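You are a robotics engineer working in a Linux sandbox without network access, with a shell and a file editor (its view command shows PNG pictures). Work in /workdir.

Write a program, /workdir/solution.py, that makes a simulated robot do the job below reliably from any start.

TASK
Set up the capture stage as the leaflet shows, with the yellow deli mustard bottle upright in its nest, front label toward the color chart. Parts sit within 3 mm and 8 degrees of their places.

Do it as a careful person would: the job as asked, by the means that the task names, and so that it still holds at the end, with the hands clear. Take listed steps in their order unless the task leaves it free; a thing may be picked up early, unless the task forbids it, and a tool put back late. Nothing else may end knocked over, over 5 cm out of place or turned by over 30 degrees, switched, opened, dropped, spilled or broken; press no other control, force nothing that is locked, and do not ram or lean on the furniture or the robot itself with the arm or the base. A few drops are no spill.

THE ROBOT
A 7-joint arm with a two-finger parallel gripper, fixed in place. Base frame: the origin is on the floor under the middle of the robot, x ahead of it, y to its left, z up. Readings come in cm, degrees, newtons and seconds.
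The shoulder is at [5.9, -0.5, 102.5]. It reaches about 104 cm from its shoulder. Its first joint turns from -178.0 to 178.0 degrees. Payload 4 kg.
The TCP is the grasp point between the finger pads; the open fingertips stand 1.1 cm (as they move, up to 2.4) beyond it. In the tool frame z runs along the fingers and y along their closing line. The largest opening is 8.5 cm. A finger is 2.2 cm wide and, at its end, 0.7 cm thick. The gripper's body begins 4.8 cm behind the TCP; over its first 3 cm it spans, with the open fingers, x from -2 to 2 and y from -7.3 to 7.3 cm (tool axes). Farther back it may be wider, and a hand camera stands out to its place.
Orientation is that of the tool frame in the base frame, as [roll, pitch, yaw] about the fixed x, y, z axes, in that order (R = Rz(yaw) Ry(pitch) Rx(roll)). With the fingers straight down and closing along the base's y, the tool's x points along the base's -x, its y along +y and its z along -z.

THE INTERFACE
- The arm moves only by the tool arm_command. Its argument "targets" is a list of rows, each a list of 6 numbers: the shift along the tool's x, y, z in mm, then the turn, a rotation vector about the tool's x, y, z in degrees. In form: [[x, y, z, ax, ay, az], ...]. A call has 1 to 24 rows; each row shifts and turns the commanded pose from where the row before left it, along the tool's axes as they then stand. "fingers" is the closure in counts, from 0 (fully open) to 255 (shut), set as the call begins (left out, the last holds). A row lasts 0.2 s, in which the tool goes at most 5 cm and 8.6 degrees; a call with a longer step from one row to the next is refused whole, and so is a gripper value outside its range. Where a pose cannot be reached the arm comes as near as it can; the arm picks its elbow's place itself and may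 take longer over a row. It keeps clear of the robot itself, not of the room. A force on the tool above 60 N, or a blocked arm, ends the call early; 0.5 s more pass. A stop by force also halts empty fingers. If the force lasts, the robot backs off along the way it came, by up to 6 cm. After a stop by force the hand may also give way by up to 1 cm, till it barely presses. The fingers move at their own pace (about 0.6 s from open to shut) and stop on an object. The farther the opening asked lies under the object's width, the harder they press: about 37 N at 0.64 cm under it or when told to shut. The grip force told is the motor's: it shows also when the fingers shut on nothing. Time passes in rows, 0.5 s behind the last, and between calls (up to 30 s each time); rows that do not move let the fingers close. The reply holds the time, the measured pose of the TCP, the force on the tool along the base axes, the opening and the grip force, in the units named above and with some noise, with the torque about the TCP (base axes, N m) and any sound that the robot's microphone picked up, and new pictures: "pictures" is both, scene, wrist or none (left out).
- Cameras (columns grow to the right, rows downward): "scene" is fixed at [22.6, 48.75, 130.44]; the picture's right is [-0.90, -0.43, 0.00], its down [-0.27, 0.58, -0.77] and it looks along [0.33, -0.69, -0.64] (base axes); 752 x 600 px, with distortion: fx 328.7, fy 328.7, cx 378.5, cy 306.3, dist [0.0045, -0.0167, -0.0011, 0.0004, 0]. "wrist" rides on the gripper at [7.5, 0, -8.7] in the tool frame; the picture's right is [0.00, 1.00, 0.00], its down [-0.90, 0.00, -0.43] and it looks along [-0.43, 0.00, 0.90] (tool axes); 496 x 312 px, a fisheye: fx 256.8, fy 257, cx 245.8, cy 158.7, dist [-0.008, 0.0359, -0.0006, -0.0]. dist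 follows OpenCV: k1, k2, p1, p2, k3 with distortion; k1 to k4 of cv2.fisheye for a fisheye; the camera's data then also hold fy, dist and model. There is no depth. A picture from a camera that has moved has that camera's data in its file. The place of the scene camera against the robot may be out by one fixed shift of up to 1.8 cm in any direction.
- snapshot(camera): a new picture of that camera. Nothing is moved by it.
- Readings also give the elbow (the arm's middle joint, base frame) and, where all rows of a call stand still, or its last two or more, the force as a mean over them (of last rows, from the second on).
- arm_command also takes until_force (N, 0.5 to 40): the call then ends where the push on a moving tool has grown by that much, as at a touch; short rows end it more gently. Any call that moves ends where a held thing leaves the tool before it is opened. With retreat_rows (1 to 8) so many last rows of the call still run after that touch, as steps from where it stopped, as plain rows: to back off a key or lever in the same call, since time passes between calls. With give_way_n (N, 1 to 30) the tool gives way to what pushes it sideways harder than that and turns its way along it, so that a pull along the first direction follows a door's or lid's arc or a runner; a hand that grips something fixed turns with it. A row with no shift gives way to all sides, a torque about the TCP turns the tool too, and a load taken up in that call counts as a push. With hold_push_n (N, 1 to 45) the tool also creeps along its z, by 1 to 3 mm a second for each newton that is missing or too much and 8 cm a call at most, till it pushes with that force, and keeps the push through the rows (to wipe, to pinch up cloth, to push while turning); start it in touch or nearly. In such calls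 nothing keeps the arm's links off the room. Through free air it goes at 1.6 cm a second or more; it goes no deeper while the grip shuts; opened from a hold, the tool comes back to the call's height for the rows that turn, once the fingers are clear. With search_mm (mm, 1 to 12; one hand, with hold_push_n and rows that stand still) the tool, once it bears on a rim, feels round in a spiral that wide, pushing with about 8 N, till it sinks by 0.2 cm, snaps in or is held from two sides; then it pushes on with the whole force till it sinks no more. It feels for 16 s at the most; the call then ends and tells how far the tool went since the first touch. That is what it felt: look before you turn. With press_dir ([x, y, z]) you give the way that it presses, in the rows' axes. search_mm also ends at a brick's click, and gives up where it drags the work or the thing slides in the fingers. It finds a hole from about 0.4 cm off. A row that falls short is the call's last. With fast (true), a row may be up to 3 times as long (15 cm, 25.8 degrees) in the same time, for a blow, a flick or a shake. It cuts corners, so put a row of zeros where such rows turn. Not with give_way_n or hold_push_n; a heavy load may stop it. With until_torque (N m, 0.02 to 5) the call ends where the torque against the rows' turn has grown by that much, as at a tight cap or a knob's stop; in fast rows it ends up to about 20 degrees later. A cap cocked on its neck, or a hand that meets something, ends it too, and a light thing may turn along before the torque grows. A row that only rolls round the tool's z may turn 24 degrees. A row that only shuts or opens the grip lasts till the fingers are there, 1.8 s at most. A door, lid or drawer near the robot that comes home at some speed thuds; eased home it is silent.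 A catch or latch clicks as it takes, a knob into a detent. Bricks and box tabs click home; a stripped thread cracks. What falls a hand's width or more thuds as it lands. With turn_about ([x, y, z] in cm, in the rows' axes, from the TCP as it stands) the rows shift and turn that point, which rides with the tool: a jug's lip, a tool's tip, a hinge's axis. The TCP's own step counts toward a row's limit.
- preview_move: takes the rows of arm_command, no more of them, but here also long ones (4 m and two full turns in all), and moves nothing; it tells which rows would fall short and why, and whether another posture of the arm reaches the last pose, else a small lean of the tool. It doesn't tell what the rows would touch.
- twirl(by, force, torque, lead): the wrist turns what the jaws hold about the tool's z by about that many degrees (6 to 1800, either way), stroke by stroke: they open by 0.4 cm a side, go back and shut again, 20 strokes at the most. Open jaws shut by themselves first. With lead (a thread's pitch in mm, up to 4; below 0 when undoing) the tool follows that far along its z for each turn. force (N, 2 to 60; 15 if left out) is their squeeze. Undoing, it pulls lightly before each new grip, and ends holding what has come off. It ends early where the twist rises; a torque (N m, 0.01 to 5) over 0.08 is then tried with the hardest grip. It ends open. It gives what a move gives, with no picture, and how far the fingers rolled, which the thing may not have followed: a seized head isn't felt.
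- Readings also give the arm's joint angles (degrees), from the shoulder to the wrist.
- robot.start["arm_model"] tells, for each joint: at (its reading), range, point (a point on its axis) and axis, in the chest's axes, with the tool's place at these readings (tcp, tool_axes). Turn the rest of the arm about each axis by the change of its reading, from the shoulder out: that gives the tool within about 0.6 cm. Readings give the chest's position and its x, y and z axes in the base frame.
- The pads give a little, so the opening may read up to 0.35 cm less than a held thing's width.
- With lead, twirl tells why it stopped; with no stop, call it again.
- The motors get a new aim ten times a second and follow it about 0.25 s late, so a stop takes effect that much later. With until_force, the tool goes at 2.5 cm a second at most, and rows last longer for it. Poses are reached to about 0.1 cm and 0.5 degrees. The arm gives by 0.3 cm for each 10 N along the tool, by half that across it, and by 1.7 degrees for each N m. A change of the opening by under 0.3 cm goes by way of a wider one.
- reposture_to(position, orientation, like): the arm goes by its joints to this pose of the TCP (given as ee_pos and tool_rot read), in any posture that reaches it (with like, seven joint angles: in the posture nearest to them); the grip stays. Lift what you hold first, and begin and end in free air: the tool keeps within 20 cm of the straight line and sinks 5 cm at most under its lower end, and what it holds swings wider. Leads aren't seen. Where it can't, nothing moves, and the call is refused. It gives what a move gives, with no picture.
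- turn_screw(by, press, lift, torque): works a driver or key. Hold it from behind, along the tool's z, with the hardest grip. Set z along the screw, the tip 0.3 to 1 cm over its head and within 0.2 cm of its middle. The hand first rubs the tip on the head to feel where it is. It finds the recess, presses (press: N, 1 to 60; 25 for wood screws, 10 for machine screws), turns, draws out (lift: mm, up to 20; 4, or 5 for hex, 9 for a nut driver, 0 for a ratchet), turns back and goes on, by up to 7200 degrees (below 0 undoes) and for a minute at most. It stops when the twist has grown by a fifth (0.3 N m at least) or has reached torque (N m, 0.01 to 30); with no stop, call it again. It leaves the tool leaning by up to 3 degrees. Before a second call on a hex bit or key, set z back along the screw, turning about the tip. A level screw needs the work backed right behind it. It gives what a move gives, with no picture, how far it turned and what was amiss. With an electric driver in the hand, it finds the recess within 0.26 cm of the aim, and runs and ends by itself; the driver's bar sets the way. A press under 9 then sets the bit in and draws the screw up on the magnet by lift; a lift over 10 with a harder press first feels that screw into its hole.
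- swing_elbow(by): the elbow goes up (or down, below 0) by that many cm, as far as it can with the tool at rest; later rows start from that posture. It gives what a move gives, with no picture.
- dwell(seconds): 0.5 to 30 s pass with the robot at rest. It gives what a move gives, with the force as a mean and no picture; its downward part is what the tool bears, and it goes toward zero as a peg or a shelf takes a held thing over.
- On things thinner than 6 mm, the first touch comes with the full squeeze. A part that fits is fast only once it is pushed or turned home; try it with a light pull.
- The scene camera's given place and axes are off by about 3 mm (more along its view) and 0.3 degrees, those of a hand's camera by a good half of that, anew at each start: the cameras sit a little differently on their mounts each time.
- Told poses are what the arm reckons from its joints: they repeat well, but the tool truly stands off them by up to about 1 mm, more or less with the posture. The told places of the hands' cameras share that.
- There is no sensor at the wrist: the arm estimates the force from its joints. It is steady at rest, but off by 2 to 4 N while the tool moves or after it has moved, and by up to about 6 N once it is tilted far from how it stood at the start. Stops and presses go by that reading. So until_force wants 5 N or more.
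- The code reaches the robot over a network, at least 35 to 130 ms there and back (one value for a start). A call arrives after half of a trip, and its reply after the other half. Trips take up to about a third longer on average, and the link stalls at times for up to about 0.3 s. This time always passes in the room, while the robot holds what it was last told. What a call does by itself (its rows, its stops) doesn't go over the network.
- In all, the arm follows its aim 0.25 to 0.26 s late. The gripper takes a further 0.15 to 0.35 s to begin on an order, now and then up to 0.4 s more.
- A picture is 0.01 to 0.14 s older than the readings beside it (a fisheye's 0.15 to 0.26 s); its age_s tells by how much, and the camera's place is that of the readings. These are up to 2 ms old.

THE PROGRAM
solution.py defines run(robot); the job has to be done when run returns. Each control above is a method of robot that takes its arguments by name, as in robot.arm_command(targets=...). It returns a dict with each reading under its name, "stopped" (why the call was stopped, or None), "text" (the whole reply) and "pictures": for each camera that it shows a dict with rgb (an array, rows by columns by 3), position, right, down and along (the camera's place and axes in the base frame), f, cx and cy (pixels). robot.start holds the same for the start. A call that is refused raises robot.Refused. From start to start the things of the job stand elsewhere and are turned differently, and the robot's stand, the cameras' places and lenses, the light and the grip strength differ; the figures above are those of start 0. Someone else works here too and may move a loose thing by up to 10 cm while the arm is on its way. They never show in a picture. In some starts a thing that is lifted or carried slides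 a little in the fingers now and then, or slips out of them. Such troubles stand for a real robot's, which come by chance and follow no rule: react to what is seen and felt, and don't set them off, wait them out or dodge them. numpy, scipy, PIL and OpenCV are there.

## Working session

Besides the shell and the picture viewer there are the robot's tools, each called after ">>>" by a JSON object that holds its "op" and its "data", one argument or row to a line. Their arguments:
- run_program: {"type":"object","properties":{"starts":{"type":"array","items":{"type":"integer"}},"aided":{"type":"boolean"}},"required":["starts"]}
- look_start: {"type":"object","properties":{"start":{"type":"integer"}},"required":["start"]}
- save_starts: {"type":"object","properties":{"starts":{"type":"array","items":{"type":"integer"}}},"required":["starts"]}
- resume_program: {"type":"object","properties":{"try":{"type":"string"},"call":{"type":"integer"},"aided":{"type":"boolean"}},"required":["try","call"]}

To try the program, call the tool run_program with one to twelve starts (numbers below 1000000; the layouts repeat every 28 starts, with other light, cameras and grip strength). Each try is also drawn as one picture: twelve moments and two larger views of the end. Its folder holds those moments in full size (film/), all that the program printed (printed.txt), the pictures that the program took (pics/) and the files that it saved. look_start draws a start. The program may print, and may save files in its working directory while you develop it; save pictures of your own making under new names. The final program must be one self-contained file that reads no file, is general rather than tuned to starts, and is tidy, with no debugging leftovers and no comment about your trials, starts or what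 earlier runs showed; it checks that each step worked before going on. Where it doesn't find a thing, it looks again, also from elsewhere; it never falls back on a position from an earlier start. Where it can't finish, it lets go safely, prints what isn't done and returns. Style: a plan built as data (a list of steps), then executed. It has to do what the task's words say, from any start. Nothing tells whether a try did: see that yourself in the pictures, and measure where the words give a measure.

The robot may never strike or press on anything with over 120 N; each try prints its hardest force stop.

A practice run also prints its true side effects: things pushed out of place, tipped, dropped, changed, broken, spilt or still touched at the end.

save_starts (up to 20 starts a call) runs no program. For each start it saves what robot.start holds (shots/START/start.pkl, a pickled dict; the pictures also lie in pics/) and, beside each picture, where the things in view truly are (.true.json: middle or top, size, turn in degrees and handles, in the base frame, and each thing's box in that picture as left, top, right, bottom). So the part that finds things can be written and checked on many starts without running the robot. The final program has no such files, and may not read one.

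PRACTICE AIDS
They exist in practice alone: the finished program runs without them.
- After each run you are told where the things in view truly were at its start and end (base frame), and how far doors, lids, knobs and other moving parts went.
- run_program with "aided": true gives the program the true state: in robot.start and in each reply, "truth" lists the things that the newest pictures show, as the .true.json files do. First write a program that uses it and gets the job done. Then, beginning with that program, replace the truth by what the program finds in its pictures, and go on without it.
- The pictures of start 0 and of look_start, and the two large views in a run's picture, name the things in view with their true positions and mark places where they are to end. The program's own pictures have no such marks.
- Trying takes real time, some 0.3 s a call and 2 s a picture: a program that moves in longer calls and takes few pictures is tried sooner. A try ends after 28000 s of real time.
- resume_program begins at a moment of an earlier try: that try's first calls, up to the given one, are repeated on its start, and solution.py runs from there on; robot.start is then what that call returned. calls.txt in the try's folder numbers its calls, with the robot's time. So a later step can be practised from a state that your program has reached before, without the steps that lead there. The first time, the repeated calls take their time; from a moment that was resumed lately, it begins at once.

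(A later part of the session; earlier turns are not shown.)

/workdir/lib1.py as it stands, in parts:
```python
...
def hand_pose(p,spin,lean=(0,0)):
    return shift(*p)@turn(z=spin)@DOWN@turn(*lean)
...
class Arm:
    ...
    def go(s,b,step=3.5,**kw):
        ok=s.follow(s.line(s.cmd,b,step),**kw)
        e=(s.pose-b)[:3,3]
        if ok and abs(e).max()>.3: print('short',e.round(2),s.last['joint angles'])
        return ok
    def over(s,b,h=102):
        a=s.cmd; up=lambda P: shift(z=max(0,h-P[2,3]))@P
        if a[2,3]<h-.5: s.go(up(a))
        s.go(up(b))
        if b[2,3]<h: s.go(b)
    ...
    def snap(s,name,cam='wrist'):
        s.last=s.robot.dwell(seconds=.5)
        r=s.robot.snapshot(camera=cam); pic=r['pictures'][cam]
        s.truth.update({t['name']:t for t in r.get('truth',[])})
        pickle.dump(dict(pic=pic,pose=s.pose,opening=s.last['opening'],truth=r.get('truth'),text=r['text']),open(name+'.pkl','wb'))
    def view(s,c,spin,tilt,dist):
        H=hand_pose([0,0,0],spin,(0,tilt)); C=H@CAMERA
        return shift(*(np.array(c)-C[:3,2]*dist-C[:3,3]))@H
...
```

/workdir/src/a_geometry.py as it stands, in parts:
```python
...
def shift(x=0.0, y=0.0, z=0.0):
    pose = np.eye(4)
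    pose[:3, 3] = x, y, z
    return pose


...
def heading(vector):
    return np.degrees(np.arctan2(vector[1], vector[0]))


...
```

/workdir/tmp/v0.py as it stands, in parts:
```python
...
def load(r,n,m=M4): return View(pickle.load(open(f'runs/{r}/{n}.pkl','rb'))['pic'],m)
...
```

```bash
cd /workdir
python3 - <<'E'
import pickle,cv2,numpy as np
ims=[]
for t in ('grip','hover'):
  for n in ('rise','bott','mirr','gree','colo'):
    im=pickle.load(open(f'runs/010_start4/{n}_{t}.pkl','rb'))['pic']['rgb'][::-1,::-1,::-1]
    ims.append(cv2.resize(im[0:270,115:385],None,fx=1.15,fy=1.15,interpolation=cv2.INTER_CUBIC))
cv2.imwrite('tmp/a.png',np.vstack([np.hstack(ims[:5]),np.hstack(ims[5:])]))
print(pickle.load(open(f'runs/010_start4/rise_grip.pkl','rb'))['text'])
E
```

```text
taken
```

View /workdir/tmp/a.png

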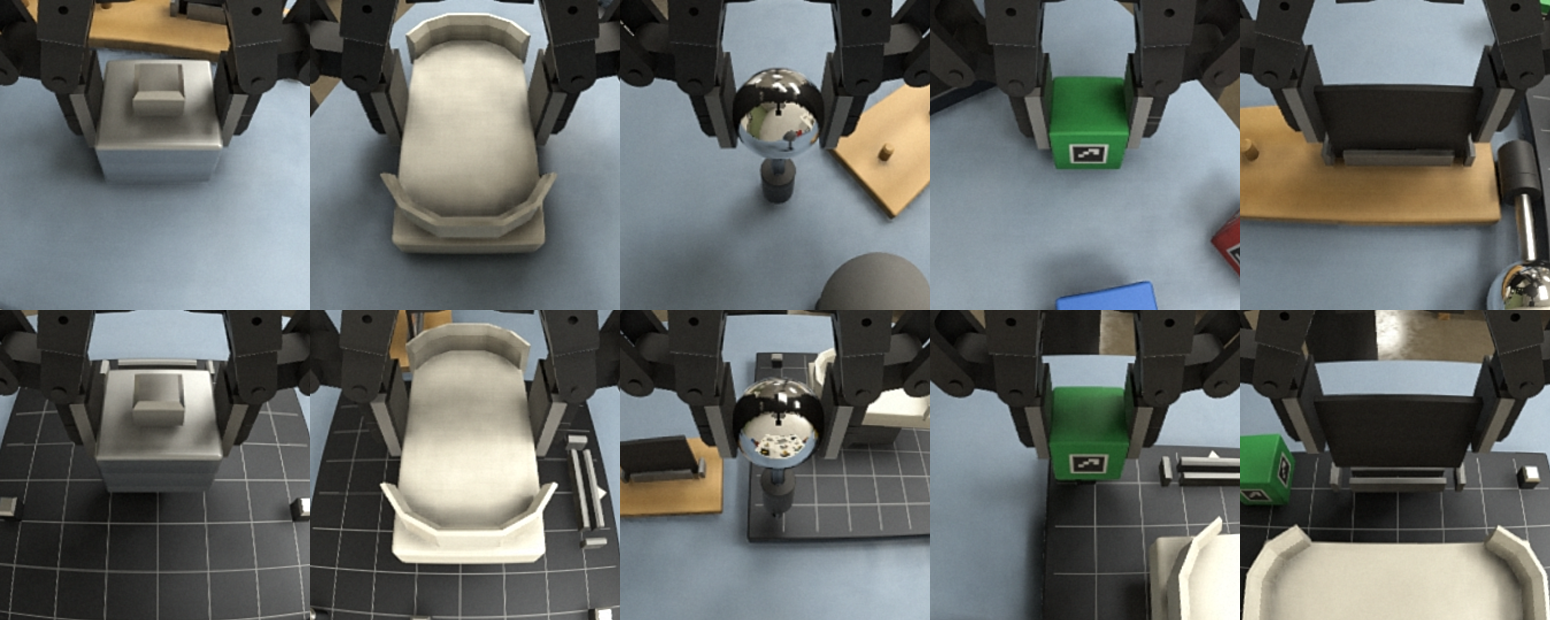

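```bash
cd /workdir; cat > ex1.py <<'E'
def run(robot):
    A=Arm(robot)
    A.go(shift(z=max(0,106-A.cmd[2,3]))@A.cmd)
    for k,(p,sp,ln) in enumerate((((57,44,107),15,25),((58,14,107),0,25),((58,-18,107),0,25),((50,-4,106),-10,48),((50,28,106),10,48))):
        A.go(hand_pose(p,sp,(0,ln))); A.snap(f'sv{k}')
        if k==2: A.snap('scene','scene')
    c=np.array([*A.truth['capture stage']['centre'][:2],75.4]); b=heading(c)
    A.go(hand_pose([*c[:2]-[4,0],100],b,(0,15)))
    for k,(sp,ln,d) in enumerate(((0,35,22),(100,0,24),(170,-15,22),(-100,0,24))):
        A.over(A.view(c,b+sp,ln,d),96); A.snap(f'cal{k}')
    pickle.dump(A.truth,open('truth.pkl','wb'))
E
cat src/a_geometry.py lib1.py ex1.py > solution.py
```

```text
(no output)
```

>>> {"op": "run_program", "data": {
  "starts": [0,5,7,8,9,11,13,14,17,21,22,25],
  "aided": true
}}

```text
start 0: the program ran to its end; ended at 63 s after 40 calls; force stops 0; side effects: none; picture: runs/011_start0/film.png
truly, at the start (base frame, cm): capture stage middle [60.0, 11.0, 75.6], turned -88.0 degrees; riser block middle [47.7, -22.8, 76.0], turned 38.0 degrees; bottle nest middle [47.5, -7.9, 75.5], turned -130.0 degrees; deli mustard bottle middle [67.5, 32.7, 83.7], turned -144.0 degrees; red marker cube middle [48.0, 33.0, 75.5], turned 170.0 degrees; green marker cube middle [49.8, 47.1, 75.5], turned 83.0 degrees; blue marker cube middle [48.2, 39.9, 75.5], turned -145.0 degrees; orange marker cube middle [52.1, 27.6, 75.5], turned 80.0 degrees; matt reference ball middle [80.9, -18.0, 78.9], turned 122.0 degrees; mirror reference ball middle [44.8, 14.2, 78.9], turned -104.0 degrees; color chart middle [63.7, -7.4, 77.4], turned -92.0 degrees; plywood parts rest middle [63.5, -13.4, 75.0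], turned -92.0 degrees
truly, at the end (base frame, cm): capture stage middle [60.0, 11.0, 75.6], turned -88.0 degrees; riser block middle [47.7, -22.8, 76.0], turned 38.0 degrees; bottle nest middle [47.5, -7.9, 75.5], turned -130.0 degrees; deli mustard bottle middle [67.5, 32.7, 83.7], turned -144.0 degrees; red marker cube middle [48.0, 33.0, 75.5], turned 170.0 degrees; green marker cube middle [49.8, 47.1, 75.5], turned 83.0 degrees; blue marker cube middle [48.2, 39.9, 75.5], turned -145.0 degrees; orange marker cube middle [52.1, 27.6, 75.5], turned 80.0 degrees; matt reference ball middle [80.9, -18.0, 78.9], turned 122.0 degrees; mirror reference ball middle [44.8, 14.2, 78.9], turned -104.0 degrees; color chart middle [63.7, -7.4, 77.4], turned -92.0 degrees; plywood parts rest middle [63.5, -13.4, 75.0], turned -92.0 degrees; capture stage leaflet middle [92.7, 8.4, 87.3], turned -87.0 degrees; small marker board middle [68.9, 37.8, 74.2], turned -93.0 degrees

start 5: the program ran to its end; ended at 58 s after 39 calls; force stops 0; side effects: none; picture: runs/011_start5/film.png
truly, at the start (base frame, cm): capture stage middle [68.3, 16.5, 75.6], turned -93.0 degrees; riser block middle [50.7, -17.6, 76.0], turned 154.0 degrees; bottle nest middle [51.9, -3.5, 75.5], turned -47.0 degrees; deli mustard bottle middle [68.8, 34.3, 83.7], turned 40.0 degrees; red marker cube middle [51.7, 30.4, 75.5], turned 42.0 degrees; green marker cube middle [57.7, 60.4, 75.5], turned -167.0 degrees; blue marker cube middle [53.5, 22.7, 75.5], turned -45.0 degrees; orange marker cube middle [55.7, 44.5, 75.5], turned 19.0 degrees; matt reference ball middle [78.4, -4.3, 78.9], turned 70.0 degrees; mirror reference ball middle [48.5, 12.3, 78.9],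 turned 40.0 degrees; color chart middle [68.0, -1.0, 77.4], turned -90.0 degrees; plywood parts rest middle [68.0, -7.0, 75.0], turned -90.0 degrees
truly, at the end (base frame, cm): capture stage middle [68.3, 16.5, 75.6], turned -93.0 degrees; riser block middle [50.7, -17.6, 76.0], turned 154.0 degrees; bottle nest middle [51.9, -3.5, 75.5], turned -47.0 degrees; deli mustard bottle middle [68.8, 34.3, 83.7], turned 40.0 degrees; red marker cube middle [51.7, 30.4, 75.5], turned 42.0 degrees; green marker cube middle [57.7, 60.4, 75.5], turned -167.0 degrees; blue marker cube middle [53.5, 22.7, 75.5], turned -45.0 degrees; orange marker cube middle [55.7, 44.5, 75.5], turned 19.0 degrees; matt reference ball middle [78.4, -4.3, 78.9], turned 70.0 degrees; mirror reference ball middle [48.5, 12.3, 78.9], turned 40.0 degrees; color chart middle [68.0, -1.0, 77.4], turned -90.0 degrees; plywood parts rest middle [68.0, -7.0, 75.0], turned -90.0 degrees; small marker board middle [68.0, 43.0, 74.2], turned -90.0 degrees; capture stage leaflet middle [100.2, 23.4, 87.3], turned -97.0 degrees

start 7: the program ran to its end; ended at 67 s after 42 calls; force stops 0; side effects: none; picture: runs/011_start7/film.png
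truly, at the start (base frame, cm): capture stage middle [65.4, 7.1, 75.6], turned -90.0 degrees; riser block middle [58.4, -26.0, 76.0], turned 155.0 degrees; bottle nest middle [63.8, -13.9, 75.5], turned -108.0 degrees; deli mustard bottle middle [77.5, 31.7, 83.7], turned 96.0 degrees; red marker cube middle [54.3, 24.5, 75.5], turned 145.0 degrees; green marker cube middle [61.3, 36.3, 75.5], turned 31.0 degrees; blue marker cube middle [61.2, 45.5, 75.5], turned -173.0 degrees; orange marker cube middle [63.4, 24.7, 75.5], turned 155.0 degrees; matt reference ball middle [77.9, -23.0, 79.8], turned -33.0 degrees; mirror reference ball middle [55.4, -9.7, 78.9], turned -71.0 degrees; color chart middle [74.4, -15.5, 77.4], turned -83.0 degrees
truly, at the end (base frame, cm): capture stage middle [65.4, 7.1, 75.6], turned -90.0 degrees; riser block middle [58.4, -26.0, 76.0], turned 155.0 degrees; bottle nest middle [63.8, -13.9, 75.5], turned -108.0 degrees; deli mustard bottle middle [77.5, 31.7, 83.7], turned 96.0 degrees; red marker cube middle [54.3, 24.5, 75.5], turned 145.0 degrees; green marker cube middle [61.3, 36.3, 75.5], turned 31.0 degrees; blue marker cube middle [61.2, 45.5, 75.5], turned -173.0 degrees; orange marker cube middle [63.4, 24.7, 75.5], turned 155.0 degrees; matt reference ball middle [77.9, -23.0, 79.8], turned -33.0 degrees; mirror reference ball middle [55.4, -9.7, 78.9], turned -71.0 degrees; color chart middle [74.4, -15.5, 77.4], turned -83.0 degrees
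short [ -6.18 -23.64   0.27] [175.2, -50.6, 90.3, 68.0, 60.5, 113.4, -146.9]
short [-37.14   8.63   1.25] [168.2, -10.7, 98.8, 98.9, 11.5, 92.5, -167.2]
short [-48.09  41.79   1.75] [125.4, -1.5, 46.0, 101.4, -0.3, 92.5, -175.5]
short [-36.71  29.26   2.76] [135.3, -9.1, 24.4, 113.0, 30.7, 84.5, -136.8]
short [-32.44  27.9   11.3 ] [93.9, 21.9, -1.3, 66.4, 33.2, 77.2, -101.4]
short [-37.82  30.16   2.55] [56.0, 6.6, 0.8, 106.4, -15.3, 54.9, -48.9]
short [-39.02  31.36   3.01] [81.1, 4.9, 4.3, 118.0, 20.0, 38.7, -94.6]
short [-42.17  34.39   4.  ] [93.3, 17.8, 11.6, 123.7, 30.1, 23.0, -113.1]
short [-39.03  31.36   3.01] [83.7, 4.8, 7.2, 118.1, 19.5, 38.6, -94.2]
short [-38.86  31.11   2.56] [28.5, 24.3, -26.7, 95.9, -16.4, 60.2, 56.3]
short [-41.22  33.3    3.23] [33.0, 30.3, -26.9, 101.8, -15.8, 47.4, 55.5]
short [-38.85  31.05   2.52] [29.0, 24.1, -25.7, 96.1, -17.1, 60.2, 57.0]
short [-38.94  31.34   3.19] [27.4, 14.4, -40.5, 106.6, 0.6, 49.9, 103.2]
short [-42.08  34.32   4.16] [41.1, 24.4, -34.6, 113.9, 11.1, 33.0, 89.0]
short [-38.98  31.36   3.31] [27.2, 14.2, -40.6, 106.7, 0.4, 49.9, 103.1]
short [-39.55  31.36   0.93] [51.9, 18.4, 12.7, 105.7, -32.7, 63.6, -121.8]
short [-41.91  33.61   1.56] [53.9, 24.8, 9.4, 111.7, -38.4, 51.4, -117.6]

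start 8: the program ran to its end; ended at 57 s after 39 calls; force stops 0; side effects: none; picture: runs/011_start8/film.png
truly, at the start (base frame, cm): capture stage middle [55.4, 18.5, 75.6], turned -2.0 degrees; riser block middle [54.6, -17.8, 76.0], turned -92.0 degrees; bottle nest middle [53.2, -1.4, 75.5], turned 17.0 degrees; deli mustard bottle middle [64.2, 41.9, 83.7], turned -64.0 degrees; red marker cube middle [51.5, 39.7, 75.5], turned 40.0 degrees; green marker cube middle [47.6, 34.0, 75.5], turned -108.0 degrees; blue marker cube middle [51.5, 64.4, 75.5], turned -155.0 degrees; orange marker cube middle [52.3, 47.9, 75.5], turned 20.0 degrees; matt reference ball middle [63.2, -23.4, 78.9], turned -149.0 degrees; mirror reference ball middle [73.7, -4.2, 75.9], turned 91.0 degrees; color chart middle [66.4, 0.1, 77.4], turned -89.0 degrees; small marker board middle [64.2, 41.9, 74.2], turned -89.0 degrees
truly, at the end (base frame, cm): capture stage middle [55.4, 18.5, 75.6], turned -2.0 degrees; riser block middle [54.6, -17.8, 76.0], turned -92.0 degrees; bottle nest middle [53.2, -1.4, 75.5], turned 17.0 degrees; deli mustard bottle middle [64.2, 41.9, 83.7], turned -64.0 degrees; red marker cube middle [51.5, 39.7, 75.5], turned 40.0 degrees; green marker cube middle [47.6, 34.0, 75.5], turned -108.0 degrees; blue marker cube middle [51.5, 64.4, 75.5], turned -155.0 degrees; orange marker cube middle [52.3, 47.9, 75.5], turned 20.0 degrees; matt reference ball middle [63.2, -23.4, 78.9], turned -149.0 degrees; mirror reference ball middle [73.7, -4.2, 75.9], turned 91.0 degrees; color chart middle [66.4, 0.1, 77.4], turned -89.0 degrees; plywood parts rest middle [66.5, -5.9, 75.0], turned -89.0 degrees; small marker board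 middle [64.2, 41.9, 74.2], turned -89.0 degrees; capture stage leaflet middle [89.1, 25.1, 87.3], turned -97.0 degrees

start 9: the program ran to its end; ended at 58 s after 39 calls; force stops 0; side effects: none; picture: runs/011_start9/film.png
truly, at the start (base frame, cm): capture stage middle [53.1, 21.8, 75.6], turned -94.0 degrees; riser block middle [51.6, -19.1, 76.0], turned -149.0 degrees; bottle nest middle [45.3, 1.5, 75.5], turned -90.0 degrees; deli mustard bottle middle [55.7, 39.0, 83.7], turned 2.0 degrees; red marker cube middle [36.5, 12.5, 75.5], turned 102.0 degrees; green marker cube middle [41.0, 46.4, 75.5], turned 16.0 degrees; blue marker cube middle [56.9, 65.5, 75.5], turned 49.0 degrees; orange marker cube middle [41.0, 40.2, 75.5], turned -25.0 degrees; matt reference ball middle [38.5, -19.9, 78.9], turned -111.0 degrees; mirror reference ball middle [52.8, 0.1, 78.9], turned -54.0 degrees; color chart middle [66.3, 3.7, 77.4], turned -92.0 degrees; small marker board middle [58.6, 47.5, 74.2], turned -103.0 degrees
truly, at the end (base frame, cm): capture stage middle [53.1, 21.8, 75.6], turned -94.0 degrees; riser block middle [51.6, -19.1, 76.0], turned -149.0 degrees; bottle nest middle [45.3, 1.5, 75.5], turned -90.0 degrees; deli mustard bottle middle [55.7, 39.0, 83.7], turned 2.0 degrees; red marker cube middle [36.5, 12.5, 75.5], turned 102.0 degrees; green marker cube middle [41.0, 46.4, 75.5], turned 16.0 degrees; blue marker cube middle [56.9, 65.5, 75.5], turned 49.0 degrees; orange marker cube middle [41.0, 40.2, 75.5], turned -25.0 degrees; matt reference ball middle [38.5, -19.9, 78.9], turned -111.0 degrees; mirror reference ball middle [52.8, 0.1, 78.9], turned -54.0 degrees; color chart middle [66.3,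 3.7, 77.4], turned -92.0 degrees; plywood parts rest middle [66.1, -2.3, 75.0], turned -92.0 degrees; small marker board middle [58.6, 47.5, 74.2], turned -103.0 degrees; capture stage leaflet middle [89.4, 25.8, 87.3], turned -83.0 degrees

start 11: the program ran to its end; ended at 57 s after 39 calls; force stops 0; side effects: none; picture: runs/011_start11/film.png
truly, at the start (base frame, cm): capture stage middle [61.1, 22.7, 75.6], turned -91.0 degrees; riser block middle [65.2, -18.0, 76.0], turned -87.0 degrees; bottle nest middle [48.0, 2.7, 75.5], turned -88.0 degrees; deli mustard bottle middle [61.9, 39.1, 83.7], turned 9.0 degrees; red marker cube middle [44.0, 33.6, 75.5], turned -122.0 degrees; green marker cube middle [42.9, 52.4, 75.5], turned -116.0 degrees; blue marker cube middle [44.4, 46.1, 75.5], turned -119.0 degrees; orange marker cube middle [50.1, 55.5, 75.5], turned 173.0 degrees; matt reference ball middle [60.9, -5.6, 79.8], turned -86.0 degrees; mirror reference ball middle [71.5, 6.7, 78.9], turned -132.0 degrees; color chart middle [62.0, 5.5, 77.4], turned -87.0 degrees
truly, at the end (base frame, cm): capture stage middle [61.1, 22.7, 75.6], turned -91.0 degrees; riser block middle [65.2, -18.0, 76.0], turned -87.0 degrees; bottle nest middle [48.0, 2.7, 75.5], turned -88.0 degrees; deli mustard bottle middle [61.9, 39.1, 83.7], turned 9.0 degrees; red marker cube middle [44.0, 33.6, 75.5], turned -122.0 degrees; green marker cube middle [42.9, 52.4, 75.5], turned -116.0 degrees; blue marker cube middle [44.4, 46.1, 75.5], turned -119.0 degrees; orange marker cube middle [50.1, 55.5, 75.5], turned 173.0 degrees; matt reference ball middle [60.9, -5.6, 79.8], turned -86.0 degrees; mirror reference ball middle [71.5,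 6.7, 78.9], turned -132.0 degrees; color chart middle [62.0, 5.5, 77.4], turned -87.0 degrees; plywood parts rest middle [62.3, -0.5, 75.0], turned -87.0 degrees; capture stage leaflet middle [91.5, 19.8, 87.3], turned -91.0 degrees; small marker board middle [64.6, 48.1, 74.2], turned -102.0 degrees

start 13: the program ran to its end; ended at 60 s after 40 calls; force stops 0; side effects: none; picture: runs/011_start13/film.png
truly, at the start (base frame, cm): capture stage middle [59.9, 9.5, 75.6], turned 14.0 degrees; riser block middle [51.3, -23.1, 76.0], turned 131.0 degrees; bottle nest middle [48.1, -12.2, 75.5], turned -29.0 degrees; deli mustard bottle middle [67.3, 34.3, 83.7], turned -65.0 degrees; red marker cube middle [45.9, 30.1, 75.5], turned 160.0 degrees; green marker cube middle [51.8, 27.3, 75.5], turned -137.0 degrees; blue marker cube middle [43.7, 0.6, 75.5], turned 70.0 degrees; orange marker cube middle [76.9, 37.4, 75.5], turned -90.0 degrees; matt reference ball middle [69.6, -8.1, 78.9], turned -29.0 degrees; mirror reference ball middle [78.7, -22.3, 78.9], turned -64.0 degrees; color chart middle [63.0, -11.0, 77.4], turned -90.0 degrees; plywood parts rest middle [63.0, -17.0, 75.0], turned -90.0 degrees
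truly, at the end (base frame, cm): capture stage middle [59.9, 9.5, 75.6], turned 14.0 degrees; riser block middle [51.3, -23.1, 76.0], turned 131.0 degrees; bottle nest middle [48.1, -12.2, 75.5], turned -29.0 degrees; deli mustard bottle middle [67.3, 34.3, 83.7], turned -65.0 degrees; red marker cube middle [45.9, 30.1, 75.5], turned 160.0 degrees; green marker cube middle [51.8, 27.3, 75.5], turned -137.0 degrees; blue marker cube middle [43.7, 0.6, 75.5], turned 70.0 degrees; orange marker cube middle [76.9, 37.4, 75.5], turned -90.0 degrees; matt reference ball middle [69.6, -8.1, 78.9], turned -29.0 degrees; color chart middle [63.0, -11.0, 77.4], turned -90.0 degrees; plywood parts rest middle [63.0, -17.0, 75.0], turned -90.0 degrees; capture stage leaflet middle [91.6, 11.1, 87.3], turned -84.0 degrees; small marker board middle [67.3, 34.3, 74.2], turned -90.0 degrees

start 14: the program ran to its end; ended at 56 s after 39 calls; force stops 0; side effects: none; picture: runs/011_start14/film.png
truly, at the start (base frame, cm): capture stage middle [61.9, 18.2, 75.6], turned 92.0 degrees; riser block middle [80.9, 9.3, 76.0], turned 13.0 degrees; bottle nest middle [53.8, -1.6, 75.5], turned 101.0 degrees; deli mustard bottle middle [72.6, 38.8, 83.7], turned -176.0 degrees; red marker cube middle [58.6, 51.4, 75.5], turned -148.0 degrees; green marker cube middle [49.1, 51.9, 75.5], turned 13.0 degrees; blue marker cube middle [58.1, 43.7, 75.5], turned -163.0 degrees; orange marker cube middle [51.0, 39.1, 75.5], turned 134.0 degrees; matt reference ball middle [60.9, -12.8, 78.9], turned 44.0 degrees; mirror reference ball middle [53.5, -13.4, 78.9], turned 175.0 degrees; color chart middle [70.7, -2.2, 77.4], turned -75.0 degrees
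truly, at the end (base frame, cm): capture stage middle [61.9, 18.2, 75.6], turned 92.0 degrees; riser block middle [80.9, 9.3, 76.0], turned 13.0 degrees; bottle nest middle [53.8, -1.6, 75.5], turned 101.0 degrees; deli mustard bottle middle [72.6, 38.8, 83.7], turned -176.0 degrees; red marker cube middle [58.6, 51.4, 75.5], turned -148.0 degrees; green marker cube middle [49.1, 51.9, 75.5], turned 13.0 degrees; blue marker cube middle [58.1, 43.7, 75.5], turned -163.0 degrees; orange marker cube middle [51.0, 39.1, 75.5], turned 134.0 degrees; matt reference ball middle [60.9, -12.8, 78.9], turned 44.0 degrees; mirror reference ball middle [53.5, -13.4, 78.9], turned 175.0 degrees; color chart middle [70.7, -2.2, 77.4], turned -75.0 degrees; plywood parts rest middle [72.2, -8.0, 75.0], turned -75.0 degrees; small marker board middle [73.2, 42.7, 74.2], turned -99.0 degrees; capture stage leaflet middle [99.1, 24.6, 87.3], turned -98.0 degrees

start 17: the program ran to its end; ended at 57 s after 39 calls; force stops 0; side effects: none; picture: runs/011_start17/film.png
truly, at the start (base frame, cm): capture stage middle [69.0, 13.0, 75.6], turned -90.0 degrees; riser block middle [52.8, 7.4, 76.0], turned 133.0 degrees; bottle nest middle [59.1, -7.4, 75.5], turned 6.0 degrees; deli mustard bottle middle [74.4, 29.8, 83.7], turned 131.0 degrees; red marker cube middle [62.7, 44.1, 75.5], turned -140.0 degrees; green marker cube middle [67.5, 57.4, 75.5], turned 72.0 degrees; blue marker cube middle [62.8, 31.8, 75.5], turned 136.0 degrees; orange marker cube middle [55.3, 24.7, 75.5], turned -63.0 degrees; matt reference ball middle [63.8, -15.7, 78.9], turned -38.0 degrees; mirror reference ball middle [86.7, -11.9, 78.9], turned 177.0 degrees; color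 chart middle [73.1, -9.1, 77.4], turned -90.0 degrees
truly, at the end (base frame, cm): capture stage middle [69.0, 13.0, 75.6], turned -90.0 degrees; riser block middle [52.8, 7.4, 76.0], turned 133.0 degrees; bottle nest middle [59.1, -7.4, 75.5], turned 6.0 degrees; deli mustard bottle middle [74.4, 29.8, 83.7], turned 131.0 degrees; red marker cube middle [62.7, 44.1, 75.5], turned -140.0 degrees; green marker cube middle [67.5, 57.4, 75.5], turned 72.0 degrees; blue marker cube middle [62.8, 31.8, 75.5], turned 136.0 degrees; orange marker cube middle [55.3, 24.7, 75.5], turned -63.0 degrees; matt reference ball middle [63.8, -15.7, 78.9], turned -38.0 degrees; mirror reference ball middle [86.7, -11.9, 78.9], turned 177.0 degrees; color chart middle [73.1, -9.1, 77.4], turned -90.0 degrees; plywood parts rest middle [73.1, -15.1, 75.0], turned -90.0 degrees; small marker board middle [75.5, 36.3, 74.2], turned -96.0 degrees; capture stage leaflet middle [105.6, 9.6, 87.3], turned -90.0 degrees

start 21: the program ran to its end; ended at 56 s after 39 calls; force stops 0; side effects: none; picture: runs/011_start21/film.png
truly, at the start (base frame, cm): capture stage middle [53.9, 25.6, 75.6], turned -91.0 degrees; riser block middle [38.6, 20.2, 76.0], turned 75.0 degrees; bottle nest middle [46.1, 6.1, 75.5], turned -54.0 degrees; deli mustard bottle middle [55.7, 45.3, 83.7], turned 1.0 degrees; red marker cube middle [37.5, 43.1, 75.5], turned -150.0 degrees; green marker cube middle [39.1, 54.9, 75.5], turned -67.0 degrees; blue marker cube middle [69.9, 36.3, 75.5], turned -179.0 degrees; orange marker cube middle [43.5, 69.4, 75.5], turned 42.0 degrees; matt reference ball middle [66.9, 2.7, 78.9], turned 1.0 degrees; mirror reference ball middle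 [36.7, 6.1, 78.9], turned 48.0 degrees; color chart middle [57.7, 8.5, 77.4], turned -92.0 degrees; plywood parts rest middle [57.4, 2.6, 75.0], turned -92.0 degrees
truly, at the end (base frame, cm): capture stage middle [53.9, 25.6, 75.6], turned -91.0 degrees; riser block middle [38.6, 20.2, 76.0], turned 75.0 degrees; bottle nest middle [46.1, 6.1, 75.5], turned -54.0 degrees; deli mustard bottle middle [55.7, 45.3, 83.7], turned 1.0 degrees; red marker cube middle [37.5, 43.1, 75.5], turned -150.0 degrees; green marker cube middle [39.1, 54.9, 75.5], turned -67.0 degrees; blue marker cube middle [69.9, 36.3, 75.5], turned -179.0 degrees; orange marker cube middle [43.5, 69.4, 75.5], turned 42.0 degrees; matt reference ball middle [66.9, 2.7, 78.9], turned 1.0 degrees; mirror reference ball middle [36.7, 6.1, 78.9], turned 48.0 degrees; color chart middle [57.7, 8.5, 77.4], turned -92.0 degrees; plywood parts rest middle [57.4, 2.6, 75.0], turned -92.0 degrees; capture stage leaflet middle [85.7, 28.7, 87.3], turned -82.0 degrees; small marker board middle [58.6, 53.6, 74.2], turned -100.0 degrees

start 22: the program ran to its end; ended at 56 s after 39 calls; force stops 0; side effects: none; picture: runs/011_start22/film.png
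truly, at the start (base frame, cm): capture stage middle [68.7, 12.1, 75.6], turned -88.0 degrees; riser block middle [75.4, -30.3, 76.0], turned 7.0 degrees; bottle nest middle [51.7, -1.3, 75.5], turned -64.0 degrees; deli mustard bottle middle [60.4, 36.1, 83.7], turned 100.0 degrees; red marker cube middle [58.0, 60.8, 75.5], turned -152.0 degrees; green marker cube middle [51.9, 22.5, 75.5], turned 163.0 degrees; blue marker cube middle [51.4, 14.8, 75.5], turned 141.0 degrees; orange marker cube middle [48.6, 39.2, 75.5], turned 7.0 degrees; matt reference ball middle [72.6, -20.3, 78.9], turned -136.0 degrees; mirror reference ball middle [55.7, -26.4, 78.9], turned -167.0 degrees; color chart middle [66.3, -5.3, 77.4], turned -89.0 degrees
truly, at the end (base frame, cm): capture stage middle [68.7, 12.1, 75.6], turned -88.0 degrees; riser block middle [75.4, -30.3, 76.0], turned 7.0 degrees; bottle nest middle [51.7, -1.3, 75.5], turned -64.0 degrees; deli mustard bottle middle [60.4, 36.1, 83.7], turned 100.0 degrees; green marker cube middle [51.9, 22.5, 75.5], turned 163.0 degrees; blue marker cube middle [51.4, 14.8, 75.5], turned 141.0 degrees; orange marker cube middle [48.6, 39.2, 75.5], turned 7.0 degrees; matt reference ball middle [72.6, -20.3, 78.9], turned -136.0 degrees; mirror reference ball middle [55.7, -26.4, 78.9], turned -167.0 degrees; color chart middle [66.3, -5.3, 77.4], turned -89.0 degrees; plywood parts rest middle [66.4, -11.3, 75.0], turned -89.0 degrees; capture stage leaflet middle [95.3, 10.8, 87.3], turned -96.0 degrees; small marker board middle [64.4, 41.7, 74.2], turned -120.0 degrees

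start 25: the program ran to its end; ended at 53 s after 39 calls; force stops 0; side effects: none; picture: runs/011_start25/film.png
truly, at the start (base frame, cm): capture stage middle [61.9, 7.9, 75.6], turned -95.0 degrees; riser block middle [45.6, -29.8, 76.0], turned 121.0 degrees; bottle nest middle [45.2, -11.7, 75.5], turned -90.0 degrees; deli mustard bottle middle [58.1, 33.7, 83.7], turned -78.0 degrees; red marker cube middle [47.0, 1.8, 75.5], turned 50.0 degrees; green marker cube middle [72.8, 25.0, 75.5], turned 69.0 degrees; blue marker cube middle [49.4, 41.2, 75.5], turned 131.0 degrees; orange marker cube middle [56.1, 53.0, 75.5], turned 155.0 degrees; matt reference ball middle [81.7, -21.2, 78.9], turned -49.0 degrees; mirror reference ball middle [54.7, -9.1, 75.5], turned 87.0 degrees; color chart middle [63.0, -11.0, 77.4], turned -90.0 degrees; plywood parts rest middle [63.0, -17.0, 75.0], turned -90.0 degrees
truly, at the end (base frame, cm): capture stage middle [61.9, 7.9, 75.6], turned -95.0 degrees; riser block middle [45.6, -29.8, 76.0], turned 121.0 degrees; bottle nest middle [45.2, -11.7, 75.5], turned -90.0 degrees; deli mustard bottle middle [58.1, 33.7, 83.7], turned -78.0 degrees; red marker cube middle [47.0, 1.8, 75.5], turned 50.0 degrees; green marker cube middle [72.8, 25.0, 75.5], turned 69.0 degrees; blue marker cube middle [49.4, 41.2, 75.5], turned 131.0 degrees; orange marker cube middle [56.1, 53.0, 75.5], turned 155.0 degrees; matt reference ball middle [81.7, -21.2, 78.9], turned -49.0 degrees; mirror reference ball middle [54.7, -9.1, 75.5], turned 87.0 degrees; color chart middle [63.0, -11.0, 77.4], turned -90.0 degrees; small marker board middle [58.1, 33.7, 74.2], turned -103.0 degrees; capture stage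 leaflet middle [91.5, 7.1, 87.3], turned -90.0 degrees; plywood parts rest middle [63.0, -17.0, 75.0], turned -90.0 degrees; small can of beets middle [99.0, 43.0, 77.7], turned -72.0 degrees
short [-2.61 -8.14  0.1 ] [175.4, -47.7, 94.4, 73.3, 56.6, 79.4, -24.7]
short [12.68 -3.51  0.63] [155.6, -53.4, 95.4, 57.5, 58.4, 84.6, -4.5]
short [21.91 12.82  0.99] [168.7, -62.9, 102.0, 2.0, 64.5, 99.5, 36.0]
short [15.86  6.71  1.23] [120.3, -45.1, 87.7, 102.0, 68.0, 43.2, -29.9]
short [-0.54  2.16  0.48] [142.9, -29.9, 86.5, 114.9, 66.4, 35.7, -49.9]
short [8.37 8.69 0.36] [163.3, -55.2, 102.9, 62.1, 55.0, 85.3, -5.0]
short [8.58 8.13 0.44] [144.2, -54.6, 98.3, 93.4, 64.5, 52.0, -17.7]
short [8.04 7.54 0.42] [145.6, -60.1, 108.8, 101.5, 77.5, 40.1, -27.4]
short [8.57 8.17 0.53] [144.3, -54.4, 98.5, 93.3, 64.2, 52.0, -17.5]
short [5.83 8.11 0.12] [175.6, -68.1, 97.0, 36.3, 61.8, 104.7, 72.6]
short [5.05 9.02 0.27] [171.7, -72.8, 97.5, 49.1, 63.0, 95.7, 66.3]
short [5.87 8.13 0.16] [175.5, -68.1, 96.7, 36.7, 62.0, 104.6, 72.4]
short [5.86 8.02 0.37] [158.0, -66.3, 83.6, 76.1, 72.4, 91.1, 119.7]
short [4.74 9.28 0.41] [157.5, -73.4, 89.5, 86.4, 79.0, 82.0, 112.2]
short [5.82 8.05 0.27] [158.0, -66.3, 83.8, 76.1, 72.3, 91.0, 119.6]
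short [ 4.7  10.71 -0.17] [174.0, -67.3, 99.9, 37.8, 60.9, 105.9, -59.2]
short [ 3.73 11.16 -0.11] [169.5, -71.7, 100.5, 51.0, 61.7, 96.6, -65.4]
```

```bash
cd /workdir && ls && ls src tmp runs | head -120 && cat src/a_geometry.py
```

```text
ex1.py
lib0.py
lib1.py
pics
runs
shots
solution.py
src
start0
tmp
runs:
002_start1
004_start4
005_start18
006_start4
007_start4
008_start4
009_start4
010_start4
011_start0
011_start11
011_start13
011_start14
011_start17
011_start21
011_start22
011_start25
011_start5
011_start7
011_start8
011_start9

src:
a_geometry.py

tmp:
a.png
b.png
cal.py
cam.py
d1.py
d2.py
d3.py
d4.py
leaf.py
m0.png
m1.png
m2.png
m3.png
m4.png
m5.png
m6.png
meas.py
mont.py
show.py
v0.py
x4.npy
"""Sets up the capture stage as its leaflet shows. Lengths are in cm; a pose is a 4 x 4 matrix."""
import itertools
from dataclasses import dataclass, field

import cv2
import numpy as np
from scipy import ndimage, optimize
from scipy.spatial import ConvexHull
from scipy.spatial.transform import Rotation

UP = np.array([0.0, 0.0, 1.0])


# ---------------------------------------------------------------- geometry

def shift(x=0.0, y=0.0, z=0.0):
    pose = np.eye(4)
    pose[:3, 3] = x, y, z
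    return pose


def turn(x=0.0, y=0.0, z=0.0):
    """The pose of a rotation vector in degrees."""
    pose = np.eye(4)
    pose[:3, :3] = cv2.Rodrigues(np.radians([x, y, z], dtype=float))[0]
    return pose


def inverse(pose):
    back = np.eye(4)
    back[:3, :3] = pose[:3, :3].T
    back[:3, 3] = -pose[:3, 3] @ pose[:3, :3]
    return back


def place(pose, points):
    return np.asarray(points) @ pose[:3, :3].T + pose[:3, 3]


def unit(vectors):
    return vectors / (np.linalg.norm(vectors, axis=-1, keepdims=True) + 1e-12)


def turn_of(pose):
    """The rotation vector of a pose, in degrees."""
    return Rotation.from_matrix(pose[:3, :3]).as_rotvec(degrees=True)


def angle_between(a, b):
    return np.degrees(np.arccos(np.clip(unit(a) @ unit(b), -1, 1)))


def heading(vector):
    return np.degrees(np.arctan2(vector[1], vector[0]))


def wrap(degrees):
    return (degrees + 180) % 360 - 180


class Solid:
    """A convex piece of a thing. Of a smooth piece only the thing's outline shows in a picture."""

    def __init__(self, points, colour=None, smooth=False):
        hull = ConvexHull(points)
        self.colour, self.smooth = colour, smooth
        self.corners = hull.points[hull.vertices]
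        self.triangles, self.normals = hull.points[hull.simplices], hull.equations[:, :3]
        _, first, face = np.unique(hull.equations.round(5) + 0.0, axis=0, return_index=True, return_inverse=True)
        self.planes, face = hull.equations[first], face.ravel()
        edges = [(np.delete(hull.simplices[i], k), (face[i], face[j]))
                 for i, beside in enumerate(hull.neighbors) for k, j in enumerate(beside) if face[i] < face[j]]
        self.edge_ends = hull.points[np.array([ends for ends, _ in edges])]
        self.edge_faces = np.array([faces for _, faces in edges])
        self.creased = np.prod(self.planes[self.edge_faces, :3], axis=1).sum(axis=1) < 0.75
        self.middle = (self.corners.min(axis=0) + self.corners.max(axis=0)) / 2
        self.radius = np.linalg.norm(self.corners - self.middle, axis=1).max()

    def distance(self, points):
        """No more than the true distance of each point; below zero inside."""
        return (points @ self.planes[:, :3].T + self.planes[:, 3]).max(axis=-1)

    def blocks(self, eye, points, reach=1.0, grown=0.0):
        """Which of the rays from the eye meet the piece within `reach` times the way to their point."""
        rays = points - eye
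        hit = np.linalg.norm(np.cross(unit(rays), self.middle - eye), axis=1) < self.radius + 2 * grown
        if hit.any():
            slope = rays[hit] @ self.planes[:, :3].T
            slope[abs(slope) < 1e-9] = 1e-9
            when = (grown - self.planes[:, 3] - self.planes[:, :3] @ eye) / slope
            enters = np.where(slope < 0, when, 0).max(axis=1)
            hit[hit] = enters < np.minimum(np.where(slope > 0, when, np.inf).min(axis=1), reach)
        return hit

    def edges(self, eye, spacing):
        """Points on the edges that face the eye, with their directions and whether they bound the piece."""
        facing = (self.planes[:, :3] @ eye + self.planes[:, 3] > 0)[self.edge_faces]
        bounding = facing[:, 0] != facing[:, 1]
        shown = bounding if self.smooth else bounding | (facing[:, 0] & self.creased)
        start, end = self.edge_ends[shown].transpose(1, 0, 2)
        length = np.linalg.norm(end - start, axis=1)
        ends_at = np.cumsum(length)
        along = np.arange(spacing / 2, ends_at[-1] if len(length) else 0, spacing)
        edge = np.searchsorted(ends_at, along)
        direction = unit(end - start)[edge]
        return end[edge] - direction * (ends_at[edge] - along)[:, None], direction, bounding[shown][edge]

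    def surface(self, spacing):
        """Points spread over the faces, with their normals."""
        a, b, c = self.triangles.transpose(1, 0, 2)
        area = np.cumsum(np.linalg.norm(np.cross(b - a, c - a), axis=1) / 2)
        count = max(4, int(area[-1] / spacing ** 2))
        k = np.arange(count) + 0.5
        face = np.searchsorted(area, k * area[-1] / count)
        u, v = (k * 0.7548777 % 1)[:, None], (k * 0.5698403 % 1)[:, None]
        u, v = np.where(u + v > 1, 1 - u, u), np.where(u + v > 1, 1 - v, v)
        return a[face] + u * (b - a)[face] + v * (c - a)[face], self.normals[face]


def box(xs, ys, zs, **look):
    return Solid(list(itertools.product(xs, ys, zs)), **look)


def ring(a, b, z, power=2.0, sides=24):
    """A level superellipse with the half axes a and b."""
    angle = (np.arange(sides) + 0.5) * 2 * np.pi / sides
    c, s = np.cos(angle), np.sin(angle)
    scale = (abs(c) ** power + abs(s) ** power) ** (-1 / power)
    return np.c_[a * scale * c, b * scale * s, np.full(sides, z)]


def lathe(profile, at=(0, 0), **look):
    return Solid(np.vstack([ring(r, r, z) for r, z in profile]) + [*at, 0], **look)


def ball(radius, height, **look):
    angles = np.radians(np.arange(7.5, 180, 15))
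    return lathe(zip(radius * np.sin(angles), height + radius * np.cos(angles)), smooth=True, **look)
```

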